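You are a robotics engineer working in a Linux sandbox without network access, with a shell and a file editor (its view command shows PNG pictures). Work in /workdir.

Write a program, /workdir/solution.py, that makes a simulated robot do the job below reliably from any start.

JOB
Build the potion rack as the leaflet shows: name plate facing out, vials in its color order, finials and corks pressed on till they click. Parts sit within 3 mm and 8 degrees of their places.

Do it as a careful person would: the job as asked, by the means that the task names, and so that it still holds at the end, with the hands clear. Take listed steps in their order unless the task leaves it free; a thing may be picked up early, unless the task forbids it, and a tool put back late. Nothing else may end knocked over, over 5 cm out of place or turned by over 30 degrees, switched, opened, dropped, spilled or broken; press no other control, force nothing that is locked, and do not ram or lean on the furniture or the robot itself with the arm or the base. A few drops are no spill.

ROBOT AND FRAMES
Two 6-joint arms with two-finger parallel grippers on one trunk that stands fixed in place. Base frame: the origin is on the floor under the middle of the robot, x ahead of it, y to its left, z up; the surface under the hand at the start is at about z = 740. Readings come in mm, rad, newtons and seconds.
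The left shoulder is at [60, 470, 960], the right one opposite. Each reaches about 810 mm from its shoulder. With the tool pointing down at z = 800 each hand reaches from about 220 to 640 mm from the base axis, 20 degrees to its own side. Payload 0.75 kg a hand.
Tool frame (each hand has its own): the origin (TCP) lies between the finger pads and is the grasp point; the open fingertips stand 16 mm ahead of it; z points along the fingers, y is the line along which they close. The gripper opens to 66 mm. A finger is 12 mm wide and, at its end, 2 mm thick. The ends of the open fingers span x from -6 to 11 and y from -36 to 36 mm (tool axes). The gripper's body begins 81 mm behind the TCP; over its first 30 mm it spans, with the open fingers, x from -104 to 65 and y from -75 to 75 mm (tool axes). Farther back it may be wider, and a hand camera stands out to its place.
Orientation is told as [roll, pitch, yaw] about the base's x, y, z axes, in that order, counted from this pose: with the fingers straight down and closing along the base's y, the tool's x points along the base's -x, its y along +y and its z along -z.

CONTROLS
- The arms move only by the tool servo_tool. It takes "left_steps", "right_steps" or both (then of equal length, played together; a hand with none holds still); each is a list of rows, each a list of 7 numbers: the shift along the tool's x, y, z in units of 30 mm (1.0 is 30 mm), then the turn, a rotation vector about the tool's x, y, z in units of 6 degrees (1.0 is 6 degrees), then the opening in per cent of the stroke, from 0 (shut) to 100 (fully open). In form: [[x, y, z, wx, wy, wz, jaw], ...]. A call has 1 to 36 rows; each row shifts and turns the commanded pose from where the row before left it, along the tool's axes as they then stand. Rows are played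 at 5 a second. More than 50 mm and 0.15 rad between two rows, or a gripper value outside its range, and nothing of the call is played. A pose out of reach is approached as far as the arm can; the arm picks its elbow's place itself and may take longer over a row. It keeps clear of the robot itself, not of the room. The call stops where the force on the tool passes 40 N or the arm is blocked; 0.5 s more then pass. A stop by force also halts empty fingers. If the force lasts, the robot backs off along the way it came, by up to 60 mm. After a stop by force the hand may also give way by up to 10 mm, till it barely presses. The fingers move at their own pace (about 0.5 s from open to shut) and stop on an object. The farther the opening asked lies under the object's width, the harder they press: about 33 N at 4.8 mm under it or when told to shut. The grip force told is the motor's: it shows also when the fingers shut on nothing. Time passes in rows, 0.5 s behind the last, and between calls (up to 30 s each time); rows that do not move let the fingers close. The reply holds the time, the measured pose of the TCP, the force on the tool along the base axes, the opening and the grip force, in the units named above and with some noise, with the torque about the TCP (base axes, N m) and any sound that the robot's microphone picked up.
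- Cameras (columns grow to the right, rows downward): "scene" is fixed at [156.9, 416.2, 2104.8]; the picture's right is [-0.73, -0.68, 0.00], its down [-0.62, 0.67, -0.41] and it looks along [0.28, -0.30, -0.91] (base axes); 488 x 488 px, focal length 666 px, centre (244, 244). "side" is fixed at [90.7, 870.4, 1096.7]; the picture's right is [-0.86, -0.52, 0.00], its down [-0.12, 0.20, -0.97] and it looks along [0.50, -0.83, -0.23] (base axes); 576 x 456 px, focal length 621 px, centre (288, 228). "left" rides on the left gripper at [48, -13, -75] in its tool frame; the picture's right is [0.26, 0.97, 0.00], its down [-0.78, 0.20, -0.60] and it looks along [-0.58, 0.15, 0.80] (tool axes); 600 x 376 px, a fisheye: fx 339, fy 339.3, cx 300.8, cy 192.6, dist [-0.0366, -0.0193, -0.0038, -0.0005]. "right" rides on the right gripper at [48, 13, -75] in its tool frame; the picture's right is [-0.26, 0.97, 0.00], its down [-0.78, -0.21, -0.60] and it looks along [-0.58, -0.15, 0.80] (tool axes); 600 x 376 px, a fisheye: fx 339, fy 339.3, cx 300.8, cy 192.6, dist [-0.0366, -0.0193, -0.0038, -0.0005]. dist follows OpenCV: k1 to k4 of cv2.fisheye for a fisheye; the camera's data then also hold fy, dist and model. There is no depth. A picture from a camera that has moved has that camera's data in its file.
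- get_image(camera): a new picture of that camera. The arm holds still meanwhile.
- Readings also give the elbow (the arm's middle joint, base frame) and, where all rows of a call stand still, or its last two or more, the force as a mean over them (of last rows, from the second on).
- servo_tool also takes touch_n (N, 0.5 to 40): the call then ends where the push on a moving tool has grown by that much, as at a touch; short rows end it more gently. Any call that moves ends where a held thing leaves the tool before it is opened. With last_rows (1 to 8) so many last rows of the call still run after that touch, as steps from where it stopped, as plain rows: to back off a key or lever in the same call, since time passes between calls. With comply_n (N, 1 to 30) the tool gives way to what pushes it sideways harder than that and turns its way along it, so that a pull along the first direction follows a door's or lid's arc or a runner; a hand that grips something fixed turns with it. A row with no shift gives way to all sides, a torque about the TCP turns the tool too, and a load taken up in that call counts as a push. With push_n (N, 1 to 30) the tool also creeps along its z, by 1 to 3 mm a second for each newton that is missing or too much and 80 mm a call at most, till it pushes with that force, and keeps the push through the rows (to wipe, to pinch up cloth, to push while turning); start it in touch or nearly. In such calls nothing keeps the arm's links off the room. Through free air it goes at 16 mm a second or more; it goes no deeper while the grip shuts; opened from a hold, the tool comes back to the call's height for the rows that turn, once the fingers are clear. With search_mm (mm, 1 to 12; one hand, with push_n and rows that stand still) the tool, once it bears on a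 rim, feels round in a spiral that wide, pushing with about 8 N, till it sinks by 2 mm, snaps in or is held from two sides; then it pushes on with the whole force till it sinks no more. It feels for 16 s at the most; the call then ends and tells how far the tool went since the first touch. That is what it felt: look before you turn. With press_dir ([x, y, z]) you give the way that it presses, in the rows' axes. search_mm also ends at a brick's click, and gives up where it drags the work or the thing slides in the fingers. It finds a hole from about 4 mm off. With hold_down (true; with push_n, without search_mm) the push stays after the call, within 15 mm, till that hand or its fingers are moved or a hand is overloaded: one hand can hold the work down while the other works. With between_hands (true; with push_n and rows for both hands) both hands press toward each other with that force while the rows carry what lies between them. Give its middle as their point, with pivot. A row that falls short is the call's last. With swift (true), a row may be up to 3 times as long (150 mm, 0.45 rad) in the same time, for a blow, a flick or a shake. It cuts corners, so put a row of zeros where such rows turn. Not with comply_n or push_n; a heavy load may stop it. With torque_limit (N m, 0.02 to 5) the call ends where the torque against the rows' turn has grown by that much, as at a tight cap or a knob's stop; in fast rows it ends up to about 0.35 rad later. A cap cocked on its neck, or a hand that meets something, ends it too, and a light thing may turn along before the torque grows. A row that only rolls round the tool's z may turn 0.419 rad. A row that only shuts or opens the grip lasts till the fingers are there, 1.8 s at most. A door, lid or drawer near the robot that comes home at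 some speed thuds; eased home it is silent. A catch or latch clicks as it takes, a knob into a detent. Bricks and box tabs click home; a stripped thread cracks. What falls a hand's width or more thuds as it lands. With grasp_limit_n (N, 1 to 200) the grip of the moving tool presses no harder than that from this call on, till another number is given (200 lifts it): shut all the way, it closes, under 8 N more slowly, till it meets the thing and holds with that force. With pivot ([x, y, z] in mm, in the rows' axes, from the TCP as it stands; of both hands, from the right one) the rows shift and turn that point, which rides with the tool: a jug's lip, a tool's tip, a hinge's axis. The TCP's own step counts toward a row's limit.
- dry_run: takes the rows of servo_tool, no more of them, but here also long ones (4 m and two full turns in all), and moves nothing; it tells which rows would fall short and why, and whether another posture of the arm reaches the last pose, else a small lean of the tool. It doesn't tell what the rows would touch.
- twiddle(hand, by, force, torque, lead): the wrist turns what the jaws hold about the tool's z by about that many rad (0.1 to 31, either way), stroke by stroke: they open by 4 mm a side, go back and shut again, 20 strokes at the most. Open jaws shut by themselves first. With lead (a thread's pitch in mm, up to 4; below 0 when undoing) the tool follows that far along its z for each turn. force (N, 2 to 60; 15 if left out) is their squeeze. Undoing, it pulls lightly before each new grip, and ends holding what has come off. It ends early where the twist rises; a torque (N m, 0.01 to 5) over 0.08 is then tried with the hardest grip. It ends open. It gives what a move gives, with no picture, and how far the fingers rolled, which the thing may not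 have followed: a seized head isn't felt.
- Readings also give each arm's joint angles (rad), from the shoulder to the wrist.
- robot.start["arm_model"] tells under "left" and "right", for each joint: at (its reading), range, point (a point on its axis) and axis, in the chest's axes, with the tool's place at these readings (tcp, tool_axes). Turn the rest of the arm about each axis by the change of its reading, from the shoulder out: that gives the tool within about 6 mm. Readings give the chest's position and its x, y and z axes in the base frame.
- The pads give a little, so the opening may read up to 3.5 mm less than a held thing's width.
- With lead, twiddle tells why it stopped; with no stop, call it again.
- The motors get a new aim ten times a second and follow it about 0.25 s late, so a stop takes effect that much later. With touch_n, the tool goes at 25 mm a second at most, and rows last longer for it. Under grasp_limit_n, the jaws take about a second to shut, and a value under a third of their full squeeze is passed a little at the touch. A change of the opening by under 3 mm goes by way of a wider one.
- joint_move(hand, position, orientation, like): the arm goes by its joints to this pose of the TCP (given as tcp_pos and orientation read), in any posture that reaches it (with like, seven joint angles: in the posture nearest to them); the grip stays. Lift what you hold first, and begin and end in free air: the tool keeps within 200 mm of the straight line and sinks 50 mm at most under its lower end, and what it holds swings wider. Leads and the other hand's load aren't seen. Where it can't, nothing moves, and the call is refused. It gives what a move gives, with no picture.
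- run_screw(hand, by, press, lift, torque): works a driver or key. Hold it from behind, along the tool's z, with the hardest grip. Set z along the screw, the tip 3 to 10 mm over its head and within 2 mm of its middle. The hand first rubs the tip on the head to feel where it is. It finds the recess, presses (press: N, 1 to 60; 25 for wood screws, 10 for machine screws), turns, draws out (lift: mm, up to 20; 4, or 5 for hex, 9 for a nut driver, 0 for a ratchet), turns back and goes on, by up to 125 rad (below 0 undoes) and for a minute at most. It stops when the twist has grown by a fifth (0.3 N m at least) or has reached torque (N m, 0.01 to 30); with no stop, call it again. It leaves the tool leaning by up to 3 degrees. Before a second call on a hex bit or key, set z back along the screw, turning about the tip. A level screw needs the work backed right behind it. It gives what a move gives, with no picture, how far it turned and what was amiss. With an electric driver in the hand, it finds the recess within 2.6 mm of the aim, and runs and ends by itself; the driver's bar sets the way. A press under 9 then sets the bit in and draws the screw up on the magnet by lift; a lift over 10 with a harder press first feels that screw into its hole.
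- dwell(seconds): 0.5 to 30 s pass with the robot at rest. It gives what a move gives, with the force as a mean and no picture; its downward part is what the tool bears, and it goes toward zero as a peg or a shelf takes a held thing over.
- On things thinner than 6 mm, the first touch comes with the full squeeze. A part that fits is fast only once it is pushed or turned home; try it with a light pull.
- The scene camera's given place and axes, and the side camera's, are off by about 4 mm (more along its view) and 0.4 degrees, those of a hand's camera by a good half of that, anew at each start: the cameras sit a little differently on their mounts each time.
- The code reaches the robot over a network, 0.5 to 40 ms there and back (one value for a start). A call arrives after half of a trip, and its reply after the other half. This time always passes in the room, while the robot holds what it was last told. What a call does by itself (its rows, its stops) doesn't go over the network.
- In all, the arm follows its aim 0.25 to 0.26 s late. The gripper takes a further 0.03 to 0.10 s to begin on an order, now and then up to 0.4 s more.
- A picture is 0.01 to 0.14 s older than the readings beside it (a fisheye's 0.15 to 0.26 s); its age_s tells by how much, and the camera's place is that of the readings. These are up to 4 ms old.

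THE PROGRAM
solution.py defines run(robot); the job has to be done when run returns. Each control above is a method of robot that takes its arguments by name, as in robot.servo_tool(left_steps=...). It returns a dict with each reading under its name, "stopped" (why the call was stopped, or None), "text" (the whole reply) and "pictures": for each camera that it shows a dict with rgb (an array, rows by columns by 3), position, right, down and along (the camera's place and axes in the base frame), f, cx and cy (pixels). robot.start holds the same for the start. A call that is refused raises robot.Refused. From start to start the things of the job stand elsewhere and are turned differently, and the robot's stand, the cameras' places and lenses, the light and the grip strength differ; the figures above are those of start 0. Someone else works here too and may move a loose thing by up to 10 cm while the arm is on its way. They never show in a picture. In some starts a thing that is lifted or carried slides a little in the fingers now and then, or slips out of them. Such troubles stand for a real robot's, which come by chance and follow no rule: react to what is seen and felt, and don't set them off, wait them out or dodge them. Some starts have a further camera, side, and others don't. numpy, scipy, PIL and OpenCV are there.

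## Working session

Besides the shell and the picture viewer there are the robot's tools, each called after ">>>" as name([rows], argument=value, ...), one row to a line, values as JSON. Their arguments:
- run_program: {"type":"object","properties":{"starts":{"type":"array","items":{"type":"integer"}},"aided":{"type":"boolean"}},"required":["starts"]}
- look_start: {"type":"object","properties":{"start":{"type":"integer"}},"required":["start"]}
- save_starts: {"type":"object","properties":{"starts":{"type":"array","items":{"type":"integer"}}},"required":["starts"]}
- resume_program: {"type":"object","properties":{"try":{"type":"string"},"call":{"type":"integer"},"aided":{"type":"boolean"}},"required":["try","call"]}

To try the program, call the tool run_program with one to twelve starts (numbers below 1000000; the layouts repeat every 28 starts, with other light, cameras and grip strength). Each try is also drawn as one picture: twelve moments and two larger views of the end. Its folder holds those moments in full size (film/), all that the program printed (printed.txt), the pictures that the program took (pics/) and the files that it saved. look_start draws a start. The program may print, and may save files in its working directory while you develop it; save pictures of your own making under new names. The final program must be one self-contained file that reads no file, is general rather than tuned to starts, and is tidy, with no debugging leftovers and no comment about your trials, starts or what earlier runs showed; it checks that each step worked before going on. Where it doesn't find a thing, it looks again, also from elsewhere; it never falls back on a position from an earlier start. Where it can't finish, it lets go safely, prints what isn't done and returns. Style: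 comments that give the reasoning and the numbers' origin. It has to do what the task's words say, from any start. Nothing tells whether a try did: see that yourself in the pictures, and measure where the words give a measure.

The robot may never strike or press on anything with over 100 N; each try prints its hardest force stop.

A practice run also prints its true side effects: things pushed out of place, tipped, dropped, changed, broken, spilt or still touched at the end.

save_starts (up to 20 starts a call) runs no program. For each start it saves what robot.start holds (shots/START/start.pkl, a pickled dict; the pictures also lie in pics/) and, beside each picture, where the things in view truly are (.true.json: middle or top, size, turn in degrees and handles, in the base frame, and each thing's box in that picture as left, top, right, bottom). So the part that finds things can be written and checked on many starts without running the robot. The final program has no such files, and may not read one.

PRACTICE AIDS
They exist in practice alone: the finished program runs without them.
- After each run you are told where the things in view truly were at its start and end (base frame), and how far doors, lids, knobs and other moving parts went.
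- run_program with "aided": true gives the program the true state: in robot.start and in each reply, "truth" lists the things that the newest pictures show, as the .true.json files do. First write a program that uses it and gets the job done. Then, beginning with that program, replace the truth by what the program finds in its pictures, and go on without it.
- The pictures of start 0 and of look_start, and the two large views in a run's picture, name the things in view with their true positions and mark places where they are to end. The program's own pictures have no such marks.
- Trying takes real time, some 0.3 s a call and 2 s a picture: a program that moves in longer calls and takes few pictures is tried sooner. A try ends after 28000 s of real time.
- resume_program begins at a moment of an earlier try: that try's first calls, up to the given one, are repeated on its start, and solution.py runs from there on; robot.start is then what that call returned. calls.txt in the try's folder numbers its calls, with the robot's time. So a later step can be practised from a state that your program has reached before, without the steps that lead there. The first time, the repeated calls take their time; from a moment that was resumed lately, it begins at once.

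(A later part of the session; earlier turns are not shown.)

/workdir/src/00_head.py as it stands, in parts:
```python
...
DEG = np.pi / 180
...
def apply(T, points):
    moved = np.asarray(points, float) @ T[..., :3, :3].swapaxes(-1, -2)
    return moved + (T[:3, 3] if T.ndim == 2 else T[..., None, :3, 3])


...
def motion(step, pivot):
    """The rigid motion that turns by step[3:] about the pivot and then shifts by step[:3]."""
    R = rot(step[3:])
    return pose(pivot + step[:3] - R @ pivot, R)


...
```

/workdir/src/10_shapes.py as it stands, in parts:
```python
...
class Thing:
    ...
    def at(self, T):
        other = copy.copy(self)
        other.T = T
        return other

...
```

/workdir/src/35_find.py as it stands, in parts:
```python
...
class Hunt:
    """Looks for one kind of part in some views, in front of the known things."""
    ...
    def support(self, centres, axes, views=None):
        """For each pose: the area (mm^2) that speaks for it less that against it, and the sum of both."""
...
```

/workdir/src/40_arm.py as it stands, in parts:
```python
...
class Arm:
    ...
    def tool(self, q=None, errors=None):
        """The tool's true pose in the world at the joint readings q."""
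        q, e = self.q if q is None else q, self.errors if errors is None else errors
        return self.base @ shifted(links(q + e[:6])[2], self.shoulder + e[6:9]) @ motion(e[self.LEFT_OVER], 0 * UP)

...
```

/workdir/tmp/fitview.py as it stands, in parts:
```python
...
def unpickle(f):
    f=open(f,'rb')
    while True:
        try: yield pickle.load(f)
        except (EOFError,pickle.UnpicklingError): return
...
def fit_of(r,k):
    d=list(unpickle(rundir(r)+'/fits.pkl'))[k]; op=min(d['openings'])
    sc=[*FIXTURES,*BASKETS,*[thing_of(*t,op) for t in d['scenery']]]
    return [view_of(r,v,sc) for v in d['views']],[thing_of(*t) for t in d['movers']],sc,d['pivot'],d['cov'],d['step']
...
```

```bash
cd /workdir && cat src/40_arm.py src/50_cell.py
```

```text
# ---------------------------------------------------------------------------------------------
# An arm. Its joints: turn about the upright, shoulder, elbow, forearm roll, wrist bend, wrist roll.
# ---------------------------------------------------------------------------------------------

# Link lengths from robot.start['arm_model']; the upper arm is cranked by 60 mm.
UPPER_ARM, CRANK, FOREARM, HAND = np.hypot(300, 60), np.arctan2(60, 300), 300.0, 199.7
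# The joint ranges less a reserve for corrections. They also keep the elbow and the wrist from
# coming straight, where a small move of the tool takes a large move of the joints.
LOWEST = np.array([-2.0, -1.2, 0.38, -2.6, 0.22, -2.9])
HIGHEST = np.array([2.0, 1.21, 2.75, 2.6, 2.05, 2.9])
FINGERS_DOWN = np.diag([-1.0, 1.0, -1.0])
FULL_OPENING = 66.0


def links(q):
    """The elbow, the wrist and the tool's pose, from the shoulder."""
    q = np.moveaxis(q, -1, 0)
    plane = rot_z(q[0])
    elbow = (plane @ rot_y(q[1] + CRANK))[..., 2] * UPPER_ARM
    forearm = plane @ rot_y(q[1] + q[2])
    wrist = elbow + forearm[..., 2] * FOREARM
    R = forearm @ rot_z(q[3]) @ rot_y(q[4]) @ rot_z(q[5])
    return elbow, wrist, pose(wrist + R[..., 2] * HAND, R)


def joints_for(T, elbow=CRANK):
    """The joints that give the tool this pose; where it is out of reach, the elbow is as straight as allowed."""
    wrist = T[..., :3, 3] - T[..., :3, 2] * HAND
    turn = np.arctan2(wrist[..., 1], wrist[..., 0])
    bend = np.arccos(np.clip((norm(wrist) ** 2 - UPPER_ARM ** 2 - FOREARM ** 2) / (2 * UPPER_ARM * FOREARM), -1, 1))
    bend = np.maximum(bend, elbow - CRANK)
    lean = (np.arctan2(norm(wrist[..., :2]), wrist[..., 2])
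            - np.arctan2(FOREARM * np.sin(bend), UPPER_ARM + FOREARM * np.cos(bend)))
    M = (rot_z(turn) @ rot_y(lean + bend)).swapaxes(-1, -2) @ T[..., :3, :3]
    return np.stack([turn, lean - CRANK, bend + CRANK, np.arctan2(M[..., 1, 2], M[..., 0, 2]),
                     np.arccos(np.clip(M[..., 2, 2], -1, 1)), np.arctan2(M[..., 2, 1], -M[..., 2, 0])], -1)


def reserve(q):
    """How far the joints are inside their ranges."""
    return np.minimum(q - LOWEST, HIGHEST - q).min(-1)


def pointing(heading, tilt):
    """The tool's axes with the fingers tilted from straight down towards a heading, the camera behind them."""
    return rot_z(heading) @ rot_y(-tilt) @ FINGERS_DOWN


def lead(q, direction):
    """How far the command stands ahead of a joint that has just moved in that direction (+1, -1).

    Measured on slow ramps. Friction and sag grow with the load, so with the reach of the wrist.
    """
    far = (norm(links(q)[1][:2]) - 390) / 170
    forward = np.array([0.1, 0.5 - 0.35 * max(far, -0.3), 0.4 + 0.15 * far, 0.15, 0.15, 0.2])
    backward = np.array([0.1, 0.9 + 0.85 * max(far, -0.7), 0.4 - 0.2 * far, 0.15, 0.15, 0.2])
    return DEG * ((forward - backward) + direction * (forward + backward)) / 2


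# A joint at rest breaks free this much beyond its lead, and then jumps by about as much.
STICK = DEG * np.array([0.15, 0.3, 0.3, 0.3, 0.3, 0.3])
# N mm for each rad that the command lies beyond a blocked joint; measured by pushing on the board.
STIFFNESS = 1000 * np.array([90, 310, 360, 70, 68, 25])


class Setback(Exception):
    """Something went otherwise than planned, so that the step has to be taken up anew."""


def slopes_of(function, x):
    """How the pose that a function gives changes with each of its arguments."""
    here = function(x)
    return np.array([difference(function(x + 1e-5 * e), here) / 1e-5 for e in np.eye(len(x))]).T


class Arm:
    """Moves one arm, and learns from its camera where its tool truly is.

    The readings are off as if each joint had an offset and the shoulder stood elsewhere. `errors`
    holds these (6 and 3 numbers), the camera's error on its mount (6), what is left over in the
    present posture (6) and how far the rack has slid (6). A Kalman filter refines them with each
    picture of the board.
    """
    MOUNT, LEFT_OVER, SLIDE = slice(9, 15), slice(15, 21), slice(21, 27)
    LEFT_OVER_SPREAD = spread(0.6, 0.2 * DEG)
    JOINTS_SPREAD = np.diag(np.r_[[2.2 * DEG] * 6, 10, 10, 6, [0] * 18] ** 2)      # before the first picture
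    SHOVE_SPREAD = np.diag(np.r_[[0] * 21, 8, 8, 0, 0, 0, 3 * DEG] ** 2)           # when something has hit the rack

    def __init__(self, robot, side):
        self.robot, self.side, self.base, self.other = robot, side, np.eye(4), None
        self.sign = 1 if side == 'left' else -1
        self.shoulder = np.add(robot.start['chest position'], robot.start['arm_model'][side]['point'][1])
        self.note(robot.start)
        self.aim, self.jaw, self.sounds = self.q.copy(), self.opening, []
        self.load = self.leg = None     # what it holds, and where that is to go
        camera = View(robot.start['pictures'][side]).T
        self.nominal_mount = pose((47.7, -12.6 * self.sign, -74.9), self.read[:3, :3].T @ camera[:3, :3])
        # The camera's place is reckoned from the same joints as the tool's, but with an offset of its own.
        self.offset = (camera - self.read @ self.nominal_mount)[:3, 3]
        self.errors = np.zeros(27)
        self.doubt = self.JOINTS_SPREAD.copy()
        self.doubt[self.MOUNT, self.MOUNT] = spread(2.5, 0.3 * DEG)
        self.doubt[self.LEFT_OVER, self.LEFT_OVER] = self.LEFT_OVER_SPREAD
        self.looked_from = self.q

    def note(self, reply):
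        R = Rotation.from_euler('xyz', reply[self.side + '_orientation']).as_matrix() @ FINGERS_DOWN
        self.read = pose(reply[self.side + '_tcp_pos'], R)
        self.q = joints_for(shifted(self.read, -self.shoulder))
        self.opening, self.reply = reply[self.side + '_width'], reply

    @property
    def snapped(self):
        """Whether the load was heard to snap on, and not to pop off again."""
        return self.sounds[-1:] in (['snap'], ['click'])

    # Where things truly are

    def tool(self, q=None, errors=None):
        """The tool's true pose in the world at the joint readings q."""
        q, e = self.q if q is None else q, self.errors if errors is None else errors
        return self.base @ shifted(links(q + e[:6])[2], self.shoulder + e[6:9]) @ motion(e[self.LEFT_OVER], 0 * UP)

    def joints(self, T, elbow=0.0):
        """The joint readings at which the tool truly has the pose T, with the elbow's at least `elbow`."""
        e = self.errors
        T = inverse(self.base) @ T @ inverse(motion(e[self.LEFT_OVER], 0 * UP))
        return joints_for(shifted(T, -self.shoulder - e[6:9]), elbow + e[2]) - e[:6]

    def limbs(self, q):
        """Shoulder, elbow and wrist in the world."""
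        elbow, wrist, _ = links(q + self.errors[:6])
        return apply(self.base, self.shoulder + np.stack([0 * elbow, elbow, wrist], -2))

    @property
    def held(self):
        """The load where it is in the world; `load` itself has its pose in the tool's frame."""
        return self.load.at(self.tool() @ self.load.T)

    @property
    def things(self):
        """The arm as it stands, with its load."""
        bones = [LIMB.at(pose(a, turn_onto(UP, unit(b - a)))) for a, b in itertools.pairwise(self.limbs(self.q))]
        return [hand(round(self.opening)).at(self.tool()), *bones] + ([self.held] if self.load else [])

    def mount(self, errors):
        return motion(errors[self.MOUNT], self.nominal_mount[:3, 3]) @ self.nominal_mount

    def learn(self, camera, view, movers, scenery, usual=0.0, wider=None):
        """Fit things of known pose in the view, and correct the errors that `camera` depends on.

        If less than the `usual` share of their edges is found, the errors may be larger than was
        thought: a search with `wider` more doubt then counts if it is clearly better."""
        J = slopes_of(camera, self.errors)

        def fitted(doubt):
            cov = J @ doubt @ J.T
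            return Fit([view], movers, scenery, view.eye, (cov + cov.T) / 2)

        fit = fitted(self.doubt)
        if fit.share < usual and fit.count > 130 * fit.share:
            again = fitted(self.doubt + wider)
            if again.count > 1.15 * fit.count + 15 and again.share > usual - 0.05:
                note('  RESTART', self.side, len(movers), fit.share, fit.count, again.share, again.count, again.step)    #dev
                fit, self.doubt = again, self.doubt + wider
        fit.good = fit.share > 0.5 and fit.count * fit.share ** 2 > 22
        if fit.good:
            seen, before = inverse(fit.M) @ view.T, self.errors
            for _ in range(3):
                J = slopes_of(camera, self.errors)
                gain = self.doubt @ J.T @ np.linalg.inv(J @ self.doubt @ J.T)
                self.errors = before + gain @ (difference(seen, camera(self.errors)) + J @ (self.errors - before))
            # Half of the information only: the sizes of the things are a little off as well.
            self.doubt = np.linalg.solve(np.eye(27) + self.doubt @ J.T @ fit.info @ J / 2, self.doubt)
        return fit

    def look(self, rack, scenery):
        """A picture from this hand, set right in the world by the fixtures and the rack that it shows."""
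        # A picture is a quarter of a second old, and a far stretched arm swings on after its move.
        rested = self.robot.dwell(seconds=0.5)
        for arm in (self, self.other):
            arm.note(rested)
        view = View(self.robot.get_image(camera=self.side)['pictures'][self.side])
        q = joints_for(shifted(view.T @ inverse(self.nominal_mount), -self.shoulder - self.offset))
        fade = np.exp(-0.02 - norm(q - self.looked_from) / 0.4)
        keep = np.r_[np.ones(15), np.full(6, fade), np.zeros(6)]
        self.errors, self.doubt, self.looked_from = keep * self.errors, np.outer(keep, keep) * self.doubt, q
        self.doubt[self.LEFT_OVER, self.LEFT_OVER] += (1 - fade ** 2) * self.LEFT_OVER_SPREAD
        self.doubt[self.SLIDE, self.SLIDE] = rack.doubt

        def camera(errors):
            return self.tool(q, errors) @ self.mount(errors)

        def slide(errors):
            return motion(errors[self.SLIDE], rack.base.centre)

        def set_right():
            own = [fingers(self.opening)] + ([self.load] if self.load else [])
            view.T, view.own = camera(self.errors), [t.at(self.tool(q) @ t.T) for t in own]

        set_right()
        view.balance([*FIXTURES, *rack.things, *scenery])
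        # A right fit finds 80 to 99 % of the board's edges, and 55 to 95 % of the rack's.
        board = self.learn(camera, view, FIXTURES, [*rack.things, *scenery], 0.75, 2 * self.JOINTS_SPREAD)
        set_right()
        sharp, others = rack.things[:5], rack.things[5:]        # up to the rail, the parts have long, sharp edges
        frame = self.learn(lambda errors: inverse(slide(errors)) @ camera(errors), view, sharp,
                           [*FIXTURES, *others, *scenery], 0.55, self.SHOVE_SPREAD)
        view.sure = board.good or frame.good
        view.fits = board, frame    #dev
        rack.T, rack.doubt = slide(self.errors) @ rack.T, self.doubt[self.SLIDE, self.SLIDE].copy()
        set_right()
        return view

    def learn_mount(self, view):
        """The fingers in the picture tell how the camera sits on the hand."""
        view = view.moved(self.mount(self.errors) @ inverse(view.T))
        view.own = []
        return self.learn(self.mount, view, [fingers(self.opening)], [])

    # Moving

    def play(self, aims, jaw=None):
        """Send the commanded joints as rows."""
        self.jaw = self.jaw if jaw is None else jaw
        rows, ends = [], []
        for aim in aims:
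            last = ends[-1] if ends else self.aim
            step = difference(links(aim)[2], links(last)[2])
            pieces = int(max(norm(step[:3]) / 42, norm(step[3:]) / 0.13)) + 1      # under the row limits
            for a, b in itertools.pairwise(np.linspace(last, aim, pieces + 1)):
                step = inverse(links(a)[2]) @ links(b)[2]
                rows.append([*(step[:3, 3] / 30).tolist(), *(rot_vector(step[:3, :3]) / (6 * DEG)).tolist(),
                             float(np.clip(100 * self.jaw / FULL_OPENING, 0, 100))])
                ends.append(b)
        for first in range(0, len(rows), 36):
            try:
                self.note(self.robot.servo_tool(**{self.side + '_steps': rows[first:first + 36]}))
            except self.robot.Refused as refusal:
                raise Setback(f'a move of the {self.side} arm was refused: {refusal}') from None
            self.other.note(self.reply)         # a resting arm creeps, by a few mm in all
            self.sounds += re.findall(r'\b(?:snap|click|pop)\b', self.reply['text'])
            self.aim = ends[first:first + 36][-1]
            if self.reply['stopped']:
                self.aim = self.q.copy()        # a stop puts the command on the reading
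                raise Setback(f"the {self.side} arm stopped: {self.reply['stopped']}")

    def follow(self, path, jaw=None, speed=36.0):
        """Go through a path of joint readings, at up to `speed` mm a row, easing in and out."""
        path, start = np.array([self.q, *path]), self.q
        steps = np.array([difference(links(b)[2], links(a)[2]) for a, b in itertools.pairwise(path)])
        turns = np.maximum(norm(steps[:, 3:]), 0.7 * abs(np.diff(path, axis=0)).max(1))
        length = np.r_[0, np.cumsum(np.maximum(norm(steps[:, :3]), 300 * turns) / speed + 1e-9)]
        count = int(length[-1] + 2.5)
        pace = np.minimum(np.minimum(np.arange(count) + 0.7, np.arange(count)[::-1] + 0.4), 2)
        at = np.cumsum(pace) / pace.sum() * length[-1]
        targets = np.array([np.interp(at, length, column) for column in path.T]).T
        # A joint that is to move gets its lead at once, so that all start together.
        ahead, aims = self.aim - self.q, []
        coming = np.r_[targets[1:], targets[-1:]] - np.r_[[self.q], targets[:-1]]
        for q, change in zip(targets, coming):
            ahead = np.where(abs(change) > 0.05 * DEG, lead(q, np.sign(change)), ahead)
            aims.append(q + ahead)
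        self.play(aims + aims[-1:], jaw)
        self.find_aim(self.q - start)

    def find_aim(self, moved):
        """The command can't be read, but in free air it lies within the friction of the reading."""
        ahead = np.clip(self.aim - self.q, lead(self.q, -1) - STICK, lead(self.q, 1) + STICK)
        self.aim = self.q + np.where(abs(moved) > DEG, (ahead + lead(self.q, np.sign(moved))) / 2, ahead)

    def line(self, T, start=None):
        """The joints along the straight way to the pose T."""
        start = self.tool() if start is None else start
        step = difference(T, start)
        count = int(max(norm(step[:3]) / 8, norm(step[3:]) / 0.05)) + 1
        return [self.joints(motion(step * k / count, start[:3, 3]) @ start) for k in range(1, count + 1)]

    def slopes(self, point):
        """How a point of the tool shifts and turns with each joint."""
        return slopes_of(lambda q: self.tool(q) @ pose(point), self.q)
< truncated lines 284-317 >
...(mm aside, mm down, rows), aside by the first
        joint alone and down by the shoulder alone. The other joints stay stuck, and the shoulder
        only ever goes down: so friction, worth 10 N either way, never adds to the push."""
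        J, aims, last = self.slopes(point), [], np.zeros(2)
        for *station, rows in stations:
            turns = np.array(station) / (norm(J[:3, 0]), -J[2, 1])
            ahead = lead(self.q, np.r_[np.sign(turns[0] - last[0]), np.ones(5)])[:2]
            aims += [np.r_[self.q[:2] + ahead + turn, self.aim[2:]] for turn in np.linspace(last, turns, rows + 1)[1:]]
            last = turns
        self.play(aims)

    def press(self, T, point, force):
        """Press a point of the tool straight down, at the pose T. Each joint gets the command that
        its share of the load calls for; a command that is merely lower would push outwards as well."""
        q, give = self.joints(T), -force * self.slopes(point)[2] / STIFFNESS
        aim = q + give + lead(q, np.clip(give / (0.3 * DEG), -1, 1))
        self.play([(self.aim + aim) / 2, aim, aim])

    def relax(self):
        """Take the push off, so that the hand doesn't jump when it lets go."""
        self.play([self.q + lead(self.q, 0)] * 2)

    def grip(self, jaw):
        self.play([self.aim], jaw)


# ---------------------------------------------------------------------------------------------
# Both arms among the things: room, routes, and where to look from
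# ---------------------------------------------------------------------------------------------

WAY_ROOM = 12.0     # kept from all things on the way: a moving hand strays by up to 5 mm
ARM_ROOM = 45.0     # kept from the other arm: nearer, the robot's own guard pushes the two apart
# For the left hand: x, y, z, and heading and tilt in degrees. With their mirror images for the
# right hand, these show each place on and round the board from two sides or more.
SURVEY = [(-180, 100, 960, -15, 0), (-180, 250, 940, -75, 12), (20, 330, 940, -80, 12), (60, 450, 940, -90, 12),
          (-50, 260, 940, 15, 0), (-130, 450, 940, -90, 12), (-225, 330, 940, 0, 0)]
PARK = (-230, 480, 1000, 0, 0)


@functools.cache
def hand_shell(opening):
    """Points all over the hand, and the room that each needs; the fingertips' place is known best."""
    points = np.vstack([shape.shell(6 if shape.z[1] > 0 else 13) for shape in hand(opening).shapes])
    return points, np.interp(-points[:, 2], (0, 80), (0, 4))


def slack(part):
    """How far a part may slide out of the fingers and still be held: a vial, till its lip catches."""
    return 22.0 * (part.kind in VIALS)


def room(tools, opening, things, far, load=None):
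    """For each pose of the tool: the room between the things and the hand with its load, up to `far`."""
    points, need = hand_shell(round(opening))
    if load:
        shell = load.shapes[0].shell(6)
        shell = apply(load.T, np.vstack([shell, shell[shell[:, 2] < slack(load)] - slack(load) * UP]))
        points, need = np.vstack([points, shell]), np.r_[need, np.zeros(len(shell))]
    rooms = np.full(len(tools), float(far))
    for some in (slice(k, k + 60) for k in range(0, len(tools), 60)):
        rooms[some] = np.minimum((gaps(apply(tools[some], points), things, far + 4) - need).min(-1), far)
    return rooms


def sight_info(sight):
    """A picture fixes a place across its line of sight only: to 0.2 mm, or worse from over 250 mm."""
    return (np.eye(3) - np.outer(unit(sight), unit(sight))) * (min(250 / norm(sight), 1) / 0.2) ** 2


def mirrored(arm, x, y, z, heading, tilt):
    return pose((x, arm.sign * y, z), pointing(arm.sign * heading * DEG, tilt * DEG))


class Rack:
    """The base with the parts that are `built` onto it, in its own frame. It only lies on the mat
    and slides under a push of 5 to 10 N, so its pose T is followed in every picture."""

    def __init__(self):
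        self.T, self.built, self.doubt = np.eye(4), [], spread((1, 1, 0), (0, 0, 0.3 * DEG))

    def placed(self, part):
        return part.at(self.T @ part.T)

    @property
    def base(self):
        return self.placed(BASE)

    @property
    def things(self):
        return [self.placed(part) for part in (BASE, *self.built)]

    def pushed(self):
        self.doubt = self.doubt + spread((2.5, 2.5, 0), (0, 0, 0.8 * DEG))


class Cell:
    """The arms and what is known of the things: the rack, `loose` parts, and `lost` ones, which
    keep the pose where they last were. `shunned` are poses of the tool at which a leg has failed."""

    def __init__(self, robot):
        self.robot, self.base = robot, None
        self.arms = [Arm(robot, side) for side in ('left', 'right')]
        self.arms[0].other, self.arms[1].other = self.arms[::-1]
        self.arms[0].sounds = self.arms[1].sounds
        self.furniture, self.shunned, self.surveys = list(BASKETS), [], 0
        self.rack, self.loose, self.lost = Rack(), [RAIL, PLATE], list(ROUND_PARTS)

    def locate(self):
        """Find the board. Where the arms hide too much of it, they swing outwards at their height."""
        base = find_board(self.robot.start['pictures']['scene'])
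        for arm in self.arms:
            if base is None:
                arm.follow([arm.q + 0.7 * arm.sign * np.eye(6)[0]])
                base = find_board(self.robot.get_image(camera='scene')['pictures']['scene'])
        if base is None:
            raise Setback("the work board can't be found")
        self.base = self.arms[0].base = self.arms[1].base = base
        self.furniture.append(TRUNK.at(base))

    def things(self, *without):
        return [t for t in (*FIXTURES, *self.rack.things, *self.furniture, *self.loose) if t not in without]

    def look(self, arm):
        return arm.look(self.rack, [*self.furniture, *self.loose, *arm.other.things])

    # Moving

    def apart(self, arm, q):
        """For each posture: the room between this arm, with its load, and the other one."""
        things, (_, elbow, wrist) = arm.other.things, np.moveaxis(arm.limbs(q), -2, 0)
        forearm = np.linspace(elbow, wrist, 6, axis=1)
        shell = hand_shell(round(FULL_OPENING))[0][::5]
        if arm.load:
            shell = np.vstack([shell, apply(arm.load.T, arm.load.shapes[0].shell(20))])
        shell = apply(arm.tool(q), shell)
        return np.minimum(gaps(shell, things, 2 * ARM_ROOM).min(1), gaps(forearm, things, 3 * ARM_ROOM).min(1) - 42)

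    def route(self, arm, T, opening, descend=True):
        """Straight up, across by the joints, and straight down, as low as the things allow: what
        slips out of the fingers then falls least. Gives the joints and the room along the way."""
        things, rises, ends = self.things(), np.arange(0, 260, 6.0), []

        def rooms(q):
            return room(arm.tool(q), opening, things, 40, arm.load)

        for end in (arm.tool(), T):
            poses = shifted(end, rises[:, None] * UP)
            # Where there is room, the hand rather comes inwards than stretches: out of a straight elbow it lurches.
            elbows = np.where(room(poses, opening, things, 10, arm.load) < 9, 0.3, 0.5)
            q = np.clip(arm.joints(poses, elbows), LOWEST - 0.08, HIGHEST + 0.01)
            ends.append((q, rooms(q), end[2, 3] + rises))
        tried = None
        # An empty hand crosses over the height of a vial: someone may have put one in its way.
        crosses = not arm.load and norm((T - arm.tool())[:2, 3]) > 60
        for height in np.arange(MAT_Z + 120 * crosses, 1060, 15):
            tops = [np.argmax((free >= WAY_ROOM) & (z >= height)) for _, free, z in ends]
            if tops == tried:
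                continue
            tried, (up, down) = tops, [(q[:top + 1], free[:top + 1]) for (q, free, _), top in zip(ends, tops)]
            across = np.linspace(up[0][-1], down[0][-1], int(abs(up[0][-1] - down[0][-1]).max() / 0.025) + 2)
            across = across, rooms(across)
            if across[1].min() >= WAY_ROOM - 1:
                legs = [up, across] + descend * [(down[0][::-1], down[1][::-1])]
                return [np.concatenate(column) for column in zip(*legs)]
        return None

    def passes(self, arm, path):
        """Whether the path keeps off the other arm, or at least gets no nearer than it begins."""
        apart = self.apart(arm, path[::2])
        return apart.min() >= min(ARM_ROOM, apart[0] - 3)

    def travel(self, arm, route, jaw):
        path, free = route
        # Slow where it is tight, and a little before: the arm trails its command and cuts corners.
        free = np.min([np.roll(np.r_[free, free[-1:], free[:1]], k) for k in (-1, 0, 1)], 0)[:-2]
        arm.follow(path, jaw, np.clip(4 + 0.8 * free, 7, 36))

    def move(self, arm, T, jaw=None, descend=True):
        """Go to a pose, or with descend=False only to where there is room over it."""
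        route = self.route(arm, T, max(arm.opening, jaw or 0), descend)
        if not route:
            raise Setback(f'no way for the {arm.side} hand')
        # At a new place of work, the other arm needs room to get up and look.
        hemmed = norm((T - arm.tool())[:2, 3]) > 60 and self.apart(arm, arm.joints(T)[None]) < 1.9 * ARM_ROOM
        if hemmed or not self.passes(arm, route[0]):
            self.park(arm.other)
        self.travel(arm, route, jaw)

    def rise(self, arm, more=0.0):
        """Straight up out of a tight place, and then some more."""
        self.move(arm, shifted(arm.tool(), more * UP), descend=False)

    def park(self, arm):
        route = self.route(arm, mirrored(arm, *PARK), FULL_OPENING)
        if not route or arm.load:
            raise Setback(f"the {arm.side} hand can't make way")
        self.travel(arm, route, FULL_OPENING)

    # Looking

    def vantage(self, arm, points, doubt, distances=(230, 290)):
        """Take the arm to where a picture tells most of the points' place, whose covariance is `doubt`."""
        R = pointing(*np.meshgrid(np.arange(-180, 180, 15) * DEG, np.array([0, 15, 30]) * DEG)).reshape(-1, 3, 3)
        camera, target = turned(R) @ arm.nominal_mount, points.mean(0)
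        sight = camera[:, :3, :3] @ unit((0, -0.1, 1))          # over the picture's middle, off the fingers
        q = arm.joints(np.vstack([pose(target - d * sight - camera[:, :3, 3], R) for d in distances]))
        q = np.vstack([arm.q, q[reserve(q) > 0.03]])
        good = room(arm.tool(q), FULL_OPENING, self.things(), 20) >= 20
        q = q[good & (self.apart(arm, q) > ARM_ROOM + 15)]
        blinds = [t for t in (*self.things(), *arm.other.things) if t.kind == 'hand' or t.distance(target) > 1]
        costs = []
        for joints in q:
            camera = arm.tool(joints) @ arm.nominal_mount
            rays, at = points - camera[:3, 3], apply(inverse(camera), target)
            shown = np.mean(trace(blinds, camera[:3, 3], unit(rays))[0] > norm(rays) - 3)
            shown *= abs(at[0]) < 0.6 * at[2] and -0.4 * at[2] < at[1] < 0.2 * at[2]
            left = np.linalg.inv(np.linalg.inv(doubt) + sight_info(rays.mean(0)) * shown ** 2)
            costs.append(np.log(np.diag(left) @ (1, 1, 0.3)) + 0.25 * abs(joints - arm.q).max() ** 0.5
                         if shown else np.inf)
        for k in np.argsort(costs)[:12]:
            if np.isinf(costs[k]):
                break
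            if (q[k] == arm.q).all():
                return True
            route = self.route(arm, arm.tool(q[k]), FULL_OPENING)
            if route and self.passes(arm, route[0]):
                self.travel(arm, route, FULL_OPENING)
                return True
        return False

    def survey(self):
        """Look over the whole place with both hands, each time from somewhat other places.
        This also teaches the arms their errors."""
        views, scatter = [], np.random.default_rng(self.surveys).uniform(-1, 1, (len(SURVEY), 5)) * (self.surveys > 0)
        self.surveys += 1
        self.park(self.arms[1])
        for arm in self.arms:
            for k, place in enumerate(SURVEY + scatter * (40, 50, 10, 30, 8)):
                with contextlib.suppress(Setback):      # the other places make up for one that is barred
                    self.move(arm, mirrored(arm, *place), FULL_OPENING)
                views.append(self.look(arm))
                if k < 3:
                    arm.learn_mount(views[-1])
        if self.surveys == 1:
            scene = View(self.robot.get_image(camera='scene')['pictures']['scene']).moved(self.base)
            scene.balance(self.things())
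            self.furniture.append(find_leaflet([*views, scene]))
        self.update(views)

    def look_round(self, place):
        """Views of a place from three sides."""
        views, info = [], np.eye(3) / 10
        points = place + circle_samples(0 * UP, 40, 8)[:, :3]
        for arm in sorted(self.arms, key=lambda arm: -arm.sign * place[1]):
            if len(views) < 3 and arm.other.things[0].distance(points).min() < 250:
                self.park(arm.other)
            while len(views) < 3 and self.vantage(arm, points, np.linalg.inv(info), distances=(260, 330)):
                if views and norm(views[-1].eye - apply(arm.tool(), arm.nominal_mount[:3, 3])) < 20:
                    break
                views.append(self.look(arm))
                info += sight_info(points.mean(0) - views[-1].eye)
        return views

    def search(self, place):
        """Look for the lost parts round a place, a little farther than anyone moves a thing (100 mm)."""
        views = self.look_round(np.r_[place[:2], MAT_Z + 25])
        if views:
            self.update(views, place, 140)

    def lose(self, part):
        self.loose.remove(part)
        self.lost.append(part)

    def missing(self, part, views):
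        """Whether the views show that a round part is no longer where it was."""
        agreement, seen = Hunt(part, views, self.things(part)).agreement(part)
        return seen > 0.5 and agreement < 0.1

    def update(self, views, around=None, within=np.inf):
        """Strike off the loose parts that the views show to be gone, and look for all that are lost."""
        for part in list(self.loose):
            if part.kind in ROUND and (around is None or norm(part.centre - around) < within) \
                    and self.missing(part, views):
                self.lose(part)
        for part in [p for p in self.lost if p.kind not in ROUND]:
            found = find_block(part, views, self.things(), around, within)
            if found:
                self.lost.remove(part)
                self.loose.append(found)
        wanted = [ROUND[part.kind] for part in self.lost if part.kind in ROUND]
        for part in find_parts(wanted, views, self.things(), around, within):
            self.lost.remove(min((p for p in self.lost if p.kind == part.kind),
                                 key=lambda p: norm(p.centre - part.centre)))
            self.loose.append(part)
```

```bash
cd /workdir && grep -n "def settle" -A 36 src/40_arm.py; cat src/60_plan.py
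```

```text
285:    def settle(self, T, point, within, slant=UP, tries=6):
286-        """Trim the pose till a point of the tool is `within` (3 mm, 3 degrees) of its place, or of
287-        the slanting line through it.
288-
289-        Each joint that moves adds a jump of its own, so the fewest and finest joints are used.
290-        """
291-        weigh = np.diag(1 / np.multiply(within, (1, 1, 1, DEG, DEG, DEG)))
292-        weigh[:2, 2] = -slant[:2] / slant[2] / within[:2]
293-        for _ in range(tries):
294-            off = difference(T @ pose(point), self.tool() @ pose(point))
295-            miss = weigh @ off
296-            if abs(miss).max() < 1 or norm(off[:3]) > 8:        # friction leaves 5 mm at most: it is blocked
297-                break
298-            J = weigh @ self.slopes(point)
299-            best, change = miss @ miss, None
300-            for used in itertools.islice(itertools.product((0, 1), repeat=6), 1, None):
301-                step = np.linalg.lstsq(J * used, miss, rcond=1e-6)[0]
302-                step = np.sign(step) * np.maximum(abs(step), 0.8 * STICK) * used
303-                cost = norm(miss - J @ step) ** 2 + norm(norm(J.T) * used * STICK / 2.5) ** 2
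304-                if cost < best:
305-                    best, change = cost, step
306-            if change is None:
307-                break
308-            # Small steps need the full breakaway lead for a moment.
309-            aim = np.where(change != 0, self.q + change + lead(self.q, np.sign(change)), self.aim)
310-            aim = np.where(change * (aim - self.aim) > 0, aim, self.aim + change / 2)
311-            start = self.q
312-            self.play([aim, aim])
313-            self.find_aim(self.q - start)
314-        return abs(weigh @ difference(T @ pose(point), self.tool() @ pose(point))).max()
315-
316-    def feel(self, point, stations):
317-        """Move a point of the tool through stations (mm aside, mm down, rows), aside by the first
318-        joint alone and down by the shoulder alone. The other joints stay stuck, and the shoulder
319-        only ever goes down: so friction, worth 10 N either way, never adds to the push."""
320-        J, aims, last = self.slopes(point), [], np.zeros(2)
321-        for *station, rows in stations:


# ---------------------------------------------------------------------------------------------
# Planning: how to hold a part, and whether to set it down on the way for a better hold
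# ---------------------------------------------------------------------------------------------

PAD = np.array([3.0, 0.0, 9.0])     # the middle of the pads' ends, in the tool's frame
REGRASP = 3.5                       # what setting down and taking anew costs; a tilt of 30 degrees costs 1


class Holds:
    """The ways to hold a kind of part: G are its poses in the tool's frame, `spins` the turns of
    the part that change nothing. `points` are where the pads may lie, each with a cost; of a round
    part only the first will do at its seat, as the others reach into the rail or onto the vial."""

    def __init__(self, part, width, opening, points, headings, tilts, spins):
        ways = [(pose(PAD) @ inverse(pose(point[:3], pointing(heading * DEG, tilt * DEG))), point[3])
                for point in points for heading in headings for tilt in tilts]
        self.G, self.costs = (np.array(column, float) for column in zip(*ways))
        self.tools = turned(rot_z(np.arange(spins) * 2 * np.pi / spins))[:, None] @ np.linalg.inv(self.G)
        self.width, self.opening = width, opening
        self.seats = (np.arange(len(ways)) < len(ways) / len(points)) | (part.kind not in ROUND)
        self.costs[room(self.tools[0], opening, [part.at(np.eye(4))], 5) < 0.5] = np.inf


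@functools.cache
def holds(kind):
    """Round parts are held at their widest, high enough for the fingertips to clear the seat; the
    jaws come 6 to 7 mm off on each side. The rail is held between an end and its outermost hole: the
    jaws then close along it, so that the hand can tilt outwards, which it must to reach that far."""
    if kind == 'plate':
        return Holds(PLATE, 5.5, 24, [(0, 0, 26, 0)], (90, -90), np.arange(-45, 46, 7.5), 1)
    if kind == 'rail':
        ends = [(0, y, z, 2 * (z - 8.4)) for y in (-119, 119) for z in (8.4, 9.2, 10)]
        return Holds(RAIL, 43, 56, ends, (0,), np.arange(0, 46, 5), 1)
    # A part comes to sit about 2 mm deeper in the fingers than aimed at. So a cork is taken at its very top:
    # fingertips that reach below its head land on the vial's lip before it clicks.
    sizes = dict(post=(19.6, [(32, 0), (14, 2), (44, 2)]), finial=(24.2, [(14, 0), (7, 2)]),
                 cork=(21.1, [(23.5, 0.6), (17, 0), (13, 0.3)]))
    width, heights = sizes.get(kind, (26, [(63, 0), (42, 0.5), (24, 2), (9, 4)]))
    return Holds(ROUND[kind], width, width + 13, [(0, 0, *h) for h in heights], (0,), np.arange(-150, 151, 7.5), 24)


def squared(part):
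    """A round part's pose, spun so that its y axis is level."""
    if part.kind not in ROUND:
        return part.T
    y = unit(np.cross(UP, part.axis) + (0, 1e-6, 0))
    return pose(part.T[:3, 3], np.c_[np.cross(y, part.axis), y, part.axis])


def askew(tools, angle):
    """The tool's poses turned about the upright through the pads."""
    pads = tools[..., :3, 3] + tools[..., :3, :3] @ PAD
    return pose(pads, rot_z(angle)) @ pose(-pads) @ tools


class Site:
    """A pose of a part. For each arm and hold: the best pose of the tool there, and what it costs.
    A `loose` part that lies can also be taken askew: the closing fingers swing it into line."""

    def __init__(self, cell, part, things, seat=None, loose=False):
        self.part, self.seat, way, lies = part, seat, holds(part.kind), abs(part.axis[2]) < 0.3
        tools = np.vstack([askew(squared(part) @ way.tools, a * DEG) for a in (0, -15, 15)[:1 + 2 * (lies and loose)]])
        tilt, roll = np.arccos(np.clip(-tools[..., 2, 2], -1, 1)), np.arcsin(abs(tools[..., 2, 1]))
        q, raised = (np.array([arm.joints(shifted(tools, rise * UP)) for arm in cell.arms]) for rise in (0, 50))
        reserves = np.minimum(reserve(q), reserve(raised) + 0.06)
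        # Tilted, the hand sees less of its load. With the elbow nearly straight, fine moves go astray.
        costs = ((tilt / (30 * DEG)) ** 2 + (roll / (15 * DEG)) ** 2 + way.costs / 2
                 + (np.maximum(0.12 - reserves, 0) / 0.1) ** 2
                 + (np.maximum((0.95 if seat else 0.75) - q[..., 2], 0) / (0.15 if seat else 0.2)) ** 2)
        costs[(reserves < 0) | (tilt > 76 * DEG) | (roll > 31 * DEG)] = np.inf
        if seat:
            costs[..., ~way.seats] = np.inf
        for T in cell.shunned:
            costs += 2 * np.exp(-(norm(tools[..., :3, 3] - T[:3, 3]) / 25) ** 2
                                - (norm(tools[..., :3, :3] - T[:3, :3]) ** 2).sum(-1) / 0.3)
        possible, free = np.isfinite(costs).any(0), np.zeros(tilt.shape)
        free[possible] = room(tools[possible], way.opening, things, 6)
        # What lies can be taken up to 5 mm higher, with the very tips, where a finger would meet the ground.
        low = possible & (free > -3.5) & (free < 1.5) & lies
        tools[low] = shifted(tools[low], (1.5 - free[low])[:, None] * UP)
        costs[:, low] += (1.5 - free[low]) / 2
        free[low] = room(tools[low], way.opening, things, 6)
        clear = free >= 1
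        free[clear] = np.minimum(free[clear], room(tools[clear], way.width, things, 6))     # with the jaws shut
        clear[:len(way.tools)] = False
        costs[:, clear] += np.where(room(tools[clear], way.opening, [part], 6) < 1.5, np.inf, REGRASP)
        # At the seat there has to be room for a hold that turns out 2 to 3 mm off.
        costs += np.where(free < (3.5 if seat and part.kind in ROUND else 1), np.inf, ((6 - free) / 3) ** 2)
        self.costs = costs.min(1).ravel()
        self.tools = tools[costs.argmin(1), np.arange(len(way.G))].reshape(-1, 4, 4)


def free_spots(things, count=5):
    """The roomiest places on the mat, well apart from one another."""
    places = np.mgrid[-120:131:6, -270:271:6, MAT_Z + 6:MAT_Z + 7].reshape(3, -1).T
    free = gaps(places, [t for t in things if t not in (TABLE_TOP, BOARD, WORK_MAT)], 60.0)
    free -= norm(places[..., :2] - (-100, 0)) / 40          # both hands reach the front of the middle best
    spots = []
    while len(spots) < count and free.max() > 22:
        spots.append(np.r_[places[free.argmax(), :2], MAT_Z])
        free[norm(places - spots[-1]) < 75] = 0
    return spots


def stopovers(cell, part, things, lying):
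    """Sites where a round part can be stood on the mat, or laid on it in eight directions."""
    part, sites = ROUND[part.kind], []
    for spot in free_spots(things):
        poses = [pose(spot)]
        if lying:
            rest = pose(spot + part.corners[:, 0].max() * UP)
            poses = [rest @ turned(rot_z(a * DEG) @ rot_y(90 * DEG)) @ pose(-part.middle) for a in range(0, 360, 45)]
        for T in poses:
            others = [t for t in things if t not in (TABLE_TOP, BOARD, WORK_MAT)]
            if gaps(apply(T, part.shapes[0].shell(6)), others).min() > 10:
                sites.append(Site(cell, part.at(T), things))
                # A post stands on a tenon 7 mm wide, and anything that lies may roll.
                sites[-1].costs += 0.5 if lying else 1.5 * (part.kind == 'post')
    return sites


# A part's way from the tool's pose `pick` to a site, with the tool's pose `put`. `hold` counts the sites' costs.
Leg = collections.namedtuple('Leg', 'cost arm hold part pick site put')


def first_leg(cell, start, ends, between=()):
    """The first leg of the cheapest way to one of the ends. A leg keeps its arm and its hold; up
    to three sites in between may change them."""
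    sites, costs = [*ends, *between], np.array([site.costs for site in (*ends, *between)])
    onward = np.r_[np.zeros(len(ends)), np.full(len(between), np.inf)]
    for _ in range(3):
        by_hold = (costs + onward[:, None]).min(0)
        onward[len(ends):] = REGRASP + (costs[len(ends):] + by_hold).min(1, initial=np.inf)
    total = start.costs + costs + onward[:, None]
    n, k = np.unravel_index(total.argmin(), total.shape)
    arm = cell.arms[2 * k // costs.shape[1]]
    return Leg(total[n, k], arm, k, start.part, start.tools[k], sites[n], sites[n].tools[k])


def cheapest(cell, part, seats, without=(), direct=False):
    """The best first leg for a part to one of the seats, as if some things weren't there."""
    things = cell.things(part, *without)
    start = Site(cell, part, things, loose=True)
    ends = [Site(cell, cell.rack.placed(seat.part), things, seat) for seat in seats]
    leg, between = first_leg(cell, start, ends), []
    for lying, worth in ((False, REGRASP + 1), (True, 2 * REGRASP + 2)):
        if part.kind in ROUND and leg.cost > worth and not direct:
            between += stopovers(cell, part, things, lying)
            leg = first_leg(cell, start, ends, between)
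    return leg


def aside(cell, part, shadow):
    """A leg that takes a part to a free spot, out of the way of the `shadow` of things to come."""
    things = cell.things(part)
    start = Site(cell, part, things, loose=True)
    for lying in (False, True):
        ends = stopovers(cell, part, [*things, *shadow], lying)
        leg = ends and first_leg(cell, start, ends)
        if leg and leg.cost < start.costs.min() + REGRASP:
            break
    return leg if leg and np.isfinite(leg.cost) else None


def rescue(cell, coming):
    """A leg that takes a part away from the rack early, if the rack will be in the hand's way when it is due.
    `coming` are the parts that are yet to be built onto the rack, in their order."""
    for part in cell.loose:
        due = max((k for k, other in enumerate(coming) if other.kind == part.kind), default=-1)
        if part.kind in ROUND and part.kind != coming[0].kind and cell.rack.base.distance(part.centre) < 100:
            things, shadow = cell.things(*cell.loose), [cell.rack.placed(other) for other in coming[:due + 1]]
            now, then = (Site(cell, part, t).costs.min() for t in (things, things + shadow))
            leg = then > now + REGRASP and aside(cell, part, shadow)
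            if leg and leg.site.costs.min() + REGRASP < then:
                return leg
    return None


def clearing(cell, part, seats, cost):
    """A leg that takes another loose part out of the way, if that saves enough of this cost."""
    others = [t for t in cell.loose if t.kind in ROUND and t is not part]
    ideal = cheapest(cell, part, seats, others)
    tools, opening = np.array([ideal.pick, ideal.put]), holds(part.kind).opening
    blockers = [t for t in others if room(tools, opening, [t], 5).min() < 4 or ideal.site.part.distance(t.centre) < 18]
    shadow = [hand(round(opening)).at(shifted(T, -drop * UP)) for T in tools for drop in (0, 40, 80)]
    for blocker in blockers if ideal.cost + 1.5 * REGRASP * len(blockers) < cost else ():
        leg = aside(cell, blocker, [*shadow, ideal.site.part])
        if leg:
            return leg
    return None


def plan(cell, parts, seats):
    """The next leg on the way of one of these like parts to one of the seats, if there is a way."""
    legs = sorted((cheapest(cell, part, seats, direct=True) for part in parts), key=lambda leg: leg.cost)
    for leg in legs:
        if leg.cost > REGRASP + 1:
            leg = cheapest(cell, leg.part, seats)
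        if leg.cost > 2 * REGRASP:
            leg = clearing(cell, leg.part, seats, leg.cost) or leg
        if np.isfinite(leg.cost):
            return leg
    return None
```

```bash
cd /workdir && awk '$1>=540' runs/023_start131/log.txt | grep -v -E 'look|TEXT' | cut -c1-190 | head -70; cat tmp/t101.py | head -40
```

```text
 542   918 measure cork 2 fit#56 [539, 542] share 0.75 n 42 [-0.5 -2.1 1.1 | -4.8 1.3 0.0] in hand [-9.7 0.7 24.2]
 542   918 is [-0.7 -4.0 19.7 | -5.0 1.5 -0.0] rack [0.5 -1.9 0.0 | 0.0 -0.0 -0.2] | est-true [0.1 1.1 0.7] tilt 9
 545   922 hover 0.5 [0.3 -0.3 0.1 | 0.1 -0.1 -0.3]
 546   924 dip [0.3 -0.9 -4.3] [-0.6 -1.1 1.2] True
 547   926 down [-0.0 1.0 1.5 | 0.2 -0.0 0.2] [0.0 -0.2 1.7]
 548   927 press 3 [-1.5 0.4 -0.0 | -0.0 0.4 0.2] [-2.5 -2.4 4.3]
 555   932 left cork rack [0.3 -2.2 0.0 | 0.0 -0.0 -0.2] fit#57 [553, 555] share 0.81 n 29 [0.8 0.0 -0.3 | 0.4 0.3 0.0] | est-true [0.3 -0.1 0.7] tilt 0
 555   932 == PLAN cork [194.7 34.1 749.2] tilt 64 left cost 3.8 pick [180.5 35.4 762.7] h-5 t42 put [6.1 86.7 874.7] h-152 t22 SEAT 0.2s
 559   943 confirm cork fit#58 [559] share 0.61 n 11 [5.0 0.7 0.5 | 0.3 -1.8 0.9] | est-true [8.8 -0.2 -0.4] tilt 90
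 561   947 at [-0.0 -0.2 -0.4 | 0.5 -0.0 0.3]
 562   948 gripped 19.70 | est-true [7.5 -0.6 -2.9] tilt 90
 569   962 measure cork 2 fit#59 [566, 569] share 0.58 n 37 [1.3 -0.2 0.6 | 6.9 -13.1 -0.1] in hand [-12.5 -1.1 25.0]
 569   962 is [4.3 3.7 20.3 | 7.1 -12.8 0.0] rack [0.4 -2.1 0.0 | 0.0 -0.0 -0.2] | est-true [3.3 1.1 -6.1] tilt 157
 571   966 hover 0.5 [0.2 0.4 -0.6 | 0.2 -0.2 -0.1]
 572   968 stuck [-0.1 1.0 -2.0] [-1.0 1.0 1.3]
 573   970 dip [-1.3 0.9 -6.2] [-8.1 3.9 1.0] True
 574   971 down [-0.4 0.9 0.6 | -0.5 0.7 0.5] [6.0 -2.8 7.5]
 575   972 press 3 [0.2 1.2 -0.2 | 0.0 0.1 0.0] [-4.5 3.0 4.5]
 576   974 press 7 [1.1 1.2 -1.1 | 0.4 0.2 0.2] [-6.8 4.6 9.5]
 577   975 press 12 [0.8 1.1 -3.3 | 0.5 0.1 0.4] [4.8 -2.1 13.3]
 578   976 press 18 [1.1 0.8 -5.2 | 0.4 0.0 0.3] [-4.2 3.0 17.6]
 585   982 left cork rack [0.7 -2.2 0.0 | 0.0 -0.0 -0.2] fit#60 [583, 585] share 0.70 n 38 [-0.8 0.4 -0.1 | -0.6 -1.9 0.0] | est-true [1.1 -0.8 -9.1] tilt 180
 585   982 !! SETBACK the cork isn't home yet
 587   984    recovered; lost []
 587   984 == PLAN cork [0.1 84.2 855.9] tilt 1 left cost 0.6 pick [-3.4 85.3 876.3] h-17 t1 put [-1.8 82.6 876.5] h24 t0 SEAT 0.5s
 592  1003 confirm cork fit#61 [592] share 0.28 n 5 [0.3 -0.3 -0.0 | 0.0 0.0 0.0] | est-true [1.4 -1.1 -9.1] tilt 180
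 593  1006 at [-0.3 0.8 -1.3 | 0.3 -0.1 -0.4]
 594  1007 gripped 19.80 | est-true [1.5 -0.6 -9.2] tilt 180
 599  1014 measure cork 2 fit#62 [596, 599] share 0.46 n 30 [0.6 -0.0 1.0 | 0.9 2.8 0.0] in hand [3.0 -0.2 30.2]
 599  1014 is [-1.3 0.3 0.5 | 0.5 0.8 0.0] rack [0.5 -2.1 0.0 | 0.0 -0.0 -0.2] | est-true [0.7 -0.9 -8.5] tilt 180
 600  1016 down [0.1 0.5 0.9 | 0.2 0.0 0.1] [5.1 -5.8 -1.6]
 601  1017 press 3 [0.5 0.4 0.4 | 0.2 -0.1 -0.1] [-2.0 1.8 5.8]
 602  1018 press 7 [0.5 0.2 0.4 | 0.1 -0.2 -0.1] [-0.4 1.0 11.0]
 603  1019 press 12 [0.1 0.7 -1.7 | 0.1 -0.0 -0.0] [-1.0 0.4 12.7]
 604  1020 press 18 [-0.5 1.2 -5.3 | 0.5 0.3 -0.1] [2.1 -2.3 14.6]
 611  1026 left cork rack [0.3 -2.2 0.0 | 0.0 -0.0 -0.3] fit#63 [609, 611] share 0.60 n 43 [-0.0 0.8 0.3 | -0.5 0.1 0.0] | est-true [-0.4 -0.4 -8.7] tilt 180
 611  1026 !! SETBACK the cork isn't home yet
 613  1029    recovered; lost []
 613  1029 == PLAN cork [0.6 84.6 856.3] tilt 0 left cost 0.6 pick [1.4 81.9 876.8] h-104 t0 put [1.8 81.0 876.5] h23 t0 SEAT 0.6s
 617  1041 confirm cork fit#64 [617] share 0.45 n 9 [-0.2 0.8 -0.0 | -0.0 -0.0 0.0] | est-true [-0.7 0.4 -8.7] tilt 180
 618  1044 at [0.7 0.6 -0.7 | 0.3 0.1 0.5]
 619  1045 gripped 19.60 | est-true [-0.1 0.8 -9.6] tilt 180
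 624  1051 measure cork 2 fit#65 [621, 624] share 0.54 n 31 [0.0 -0.6 -2.2 | 0.6 0.3 -0.0] in hand [2.1 -0.1 34.1]
 624  1051 is [1.7 1.4 -2.3 | -0.1 0.5 0.0] rack [0.2 -2.2 0.0 | 0.0 -0.0 -0.3] | est-true [1.3 0.2 -11.3] tilt 180
 625  1053 down [-0.4 -0.0 0.0 | -0.2 -0.3 0.1] [6.3 -6.6 -1.1]
 626  1054 press 3 [-0.9 0.8 -2.0 | 0.1 0.0 0.1] [-4.0 3.2 1.7]
 627  1055 press 7 [-0.8 0.8 -2.1 | 0.1 0.0 0.1] [-3.5 3.9 5.8]
 628  1056 press 12 [-0.5 0.5 -2.5 | 0.1 0.0 0.1] [2.0 -2.0 13.9]
 629  1058 press 18 [-1.1 1.1 -5.7 | 0.4 0.4 0.1] [-0.4 0.8 13.9]
 636  1063 left cork rack [0.2 -2.8 0.0 | 0.0 -0.0 -0.3] fit#66 [634, 636] share 0.55 n 32 [-1.0 1.1 -0.4 | -2.0 -1.6 -0.0] | est-true [0.5 -0.6 -9.4] tilt 180
 636  1063 !! SETBACK the cork isn't home yet
 638  1066    recovered; lost []
 638  1066 == PLAN cork [-0.5 84.4 855.6] tilt 2 left cost 0.6 pick [-1.5 88.0 876.0] h-51 t2 put [0.3 86.2 876.5] h19 t0 SEAT 0.6s
 641  1075 confirm cork fit#67 [641] share 0.68 n 13 [-0.5 -0.5 -0.2 | 1.6 0.2 0.0] | est-true [0.0 -1.1 -9.5] tilt 180
 642  1078 at [-0.3 -1.0 0.4 | -0.0 -0.1 -0.1]
 643  1079 gripped 19.70 | est-true [0.5 -0.0 -11.4] tilt 179
 647  1081 measure cork 2 fit#68 [645, 647] share 0.60 n 34 [0.2 -0.1 2.0 | 0.8 0.2 0.0] in hand [1.7 -0.2 30.9]
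 647  1081 is [-2.0 0.2 -0.5 | 0.6 -1.2 0.0] rack [0.3 -2.4 0.0 | 0.0 -0.0 -0.3] | est-true [0.5 -0.3 -9.5] tilt 179
 648  1083 down [0.8 -1.4 0.0 | 0.1 -0.2 -0.2] [-5.0 5.4 0.5]
 649  1084 press 3 [-0.2 -1.8 -0.5 | -0.1 0.1 -0.2] [2.6 -2.5 6.6]
 650  1086 press 7 [-0.6 -0.8 -2.3 | -0.1 0.1 -0.0] [2.6 -2.5 8.2]
 651  1087 press 12 [-1.8 1.1 -6.5 | 0.3 0.4 -0.1] [0.7 -1.1 9.7]
 658  1092 left cork rack [0.5 -2.0 0.0 | 0.0 -0.0 -0.3] fit#69 [656, 658] share 0.25 n 14 [-0.7 -0.1 -3.2 | -0.6 -0.7 0.0] | est-true [7.2 0.9 -12.2] tilt 180
 668  1114 left cork rack [0.4 -2.1 0.0 | 0.0 -0.0 -0.3] fit#70 [661, 664, 668] share 0.46 n 49 [-3.1 -1.5 -2.0 | -7.3 -9.5 -0.0] | est-true [4.6 -0.6 -11.0] tilt 180
 668  1114 !! SETBACK the cork isn't seen in its place
 681  1142    recovered; lost ['cork']
 724  1223 == NO PLAN cork [-0.8 84.2 849.4] [0.0 -0.0 1.0]
 724  1223 !! SETBACK the cork can't be found
 736  1248    recovered; lost []
 736  1248 == NO PLAN cork [85.4 59.4 766.8] [-0.4 -0.1 -0.9]
exec(open('/workdir/tmp/fitview.py').read().split("if __name__")[0])
for r in sys.argv[1:]:
    o=[]
    for k,d in enumerate(unpickle(rundir(r)+'/fits.pkl')):
        if d['tag']=='left' and d['movers'][0][0] in VIALS:
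            V,M,S,p,cov,step=fit_of(r,k); part=M[0]; H=Hunt(part,V,S); inv=part.at(part.T @ pose(2 * part.middle, rot_y(np.pi)))
            o.append('%s %.2f/%.2f(%.1f)'%(part.kind[:3],H.agreement(part)[0],H.agreement(inv)[0],H.agreement(part)[1]))
    print(r,*o)
```

```bash
cd /workdir && cp -r src src_bak6 && ls runs | sed 's/_start.*//' | uniq -c | tail -12; ls runs/*/fits.pkl | wc -l; cat > tmp/t110.py <<'E'
exec(open('/workdir/tmp/fitview.py').read().split("if __name__")[0])
import time
kind=sys.argv[1]
for r in sys.argv[2:]:
  for rd in sorted(glob.glob(f'/workdir/runs/{r}*')):
    r=os.path.basename(rd)
    if not os.path.exists(rd+'/fits.pkl'): continue
    o=[]
    for k,d in enumerate(unpickle(rd+'/fits.pkl')):
        if d['tag']=='measure' and d['movers'][0][0]==kind:
            V,M,S,p,cov,step=fit_of(r,k); part=M[0]; tool=S[-1].T
            part=part.at(motion(step,p)@part.T)
            H=Hunt(part,V,S); c=apply(part.T,H.middle)
            a,x,z=np.mgrid[-180:180:15,-10:11:2.5,-10:11:2.5].reshape(3,-1)
            axes=Rotation.from_rotvec(np.outer(a*DEG,tool[:3,1])).apply(part.axis)
            cs=c+np.outer(x,tool[:3,0])+np.outer(z,tool[:3,2])
            g,seen=H.support(cs,axes)
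            near=abs(a)<=30
            i=np.where(near,g,-1e9).argmax(); j=np.where(~near&(abs(a)>=60),g,-1e9).argmax()
            o.append('#%d %.0f/%.0f@%.0f'%(k,g[i],g[j],a[j]))
    print(r,*o,flush=True)
E
OMP_NUM_THREADS=1 timeout 500 python3 tmp/t110.py cork 023
```

```text
      1 012
      4 013
      4 014
      1 015
      1 016
      8 017
      1 018
      6 019
      9 020
      8 021
      8 022
     10 023
60Traceback (most recent call last):
  File "/workdir/tmp/t110.py", line 6, in <module>
    r=os.path.basename(rd)
      ^^
NameError: name 'os' is not defined. Did you forget to import 'os'?
```

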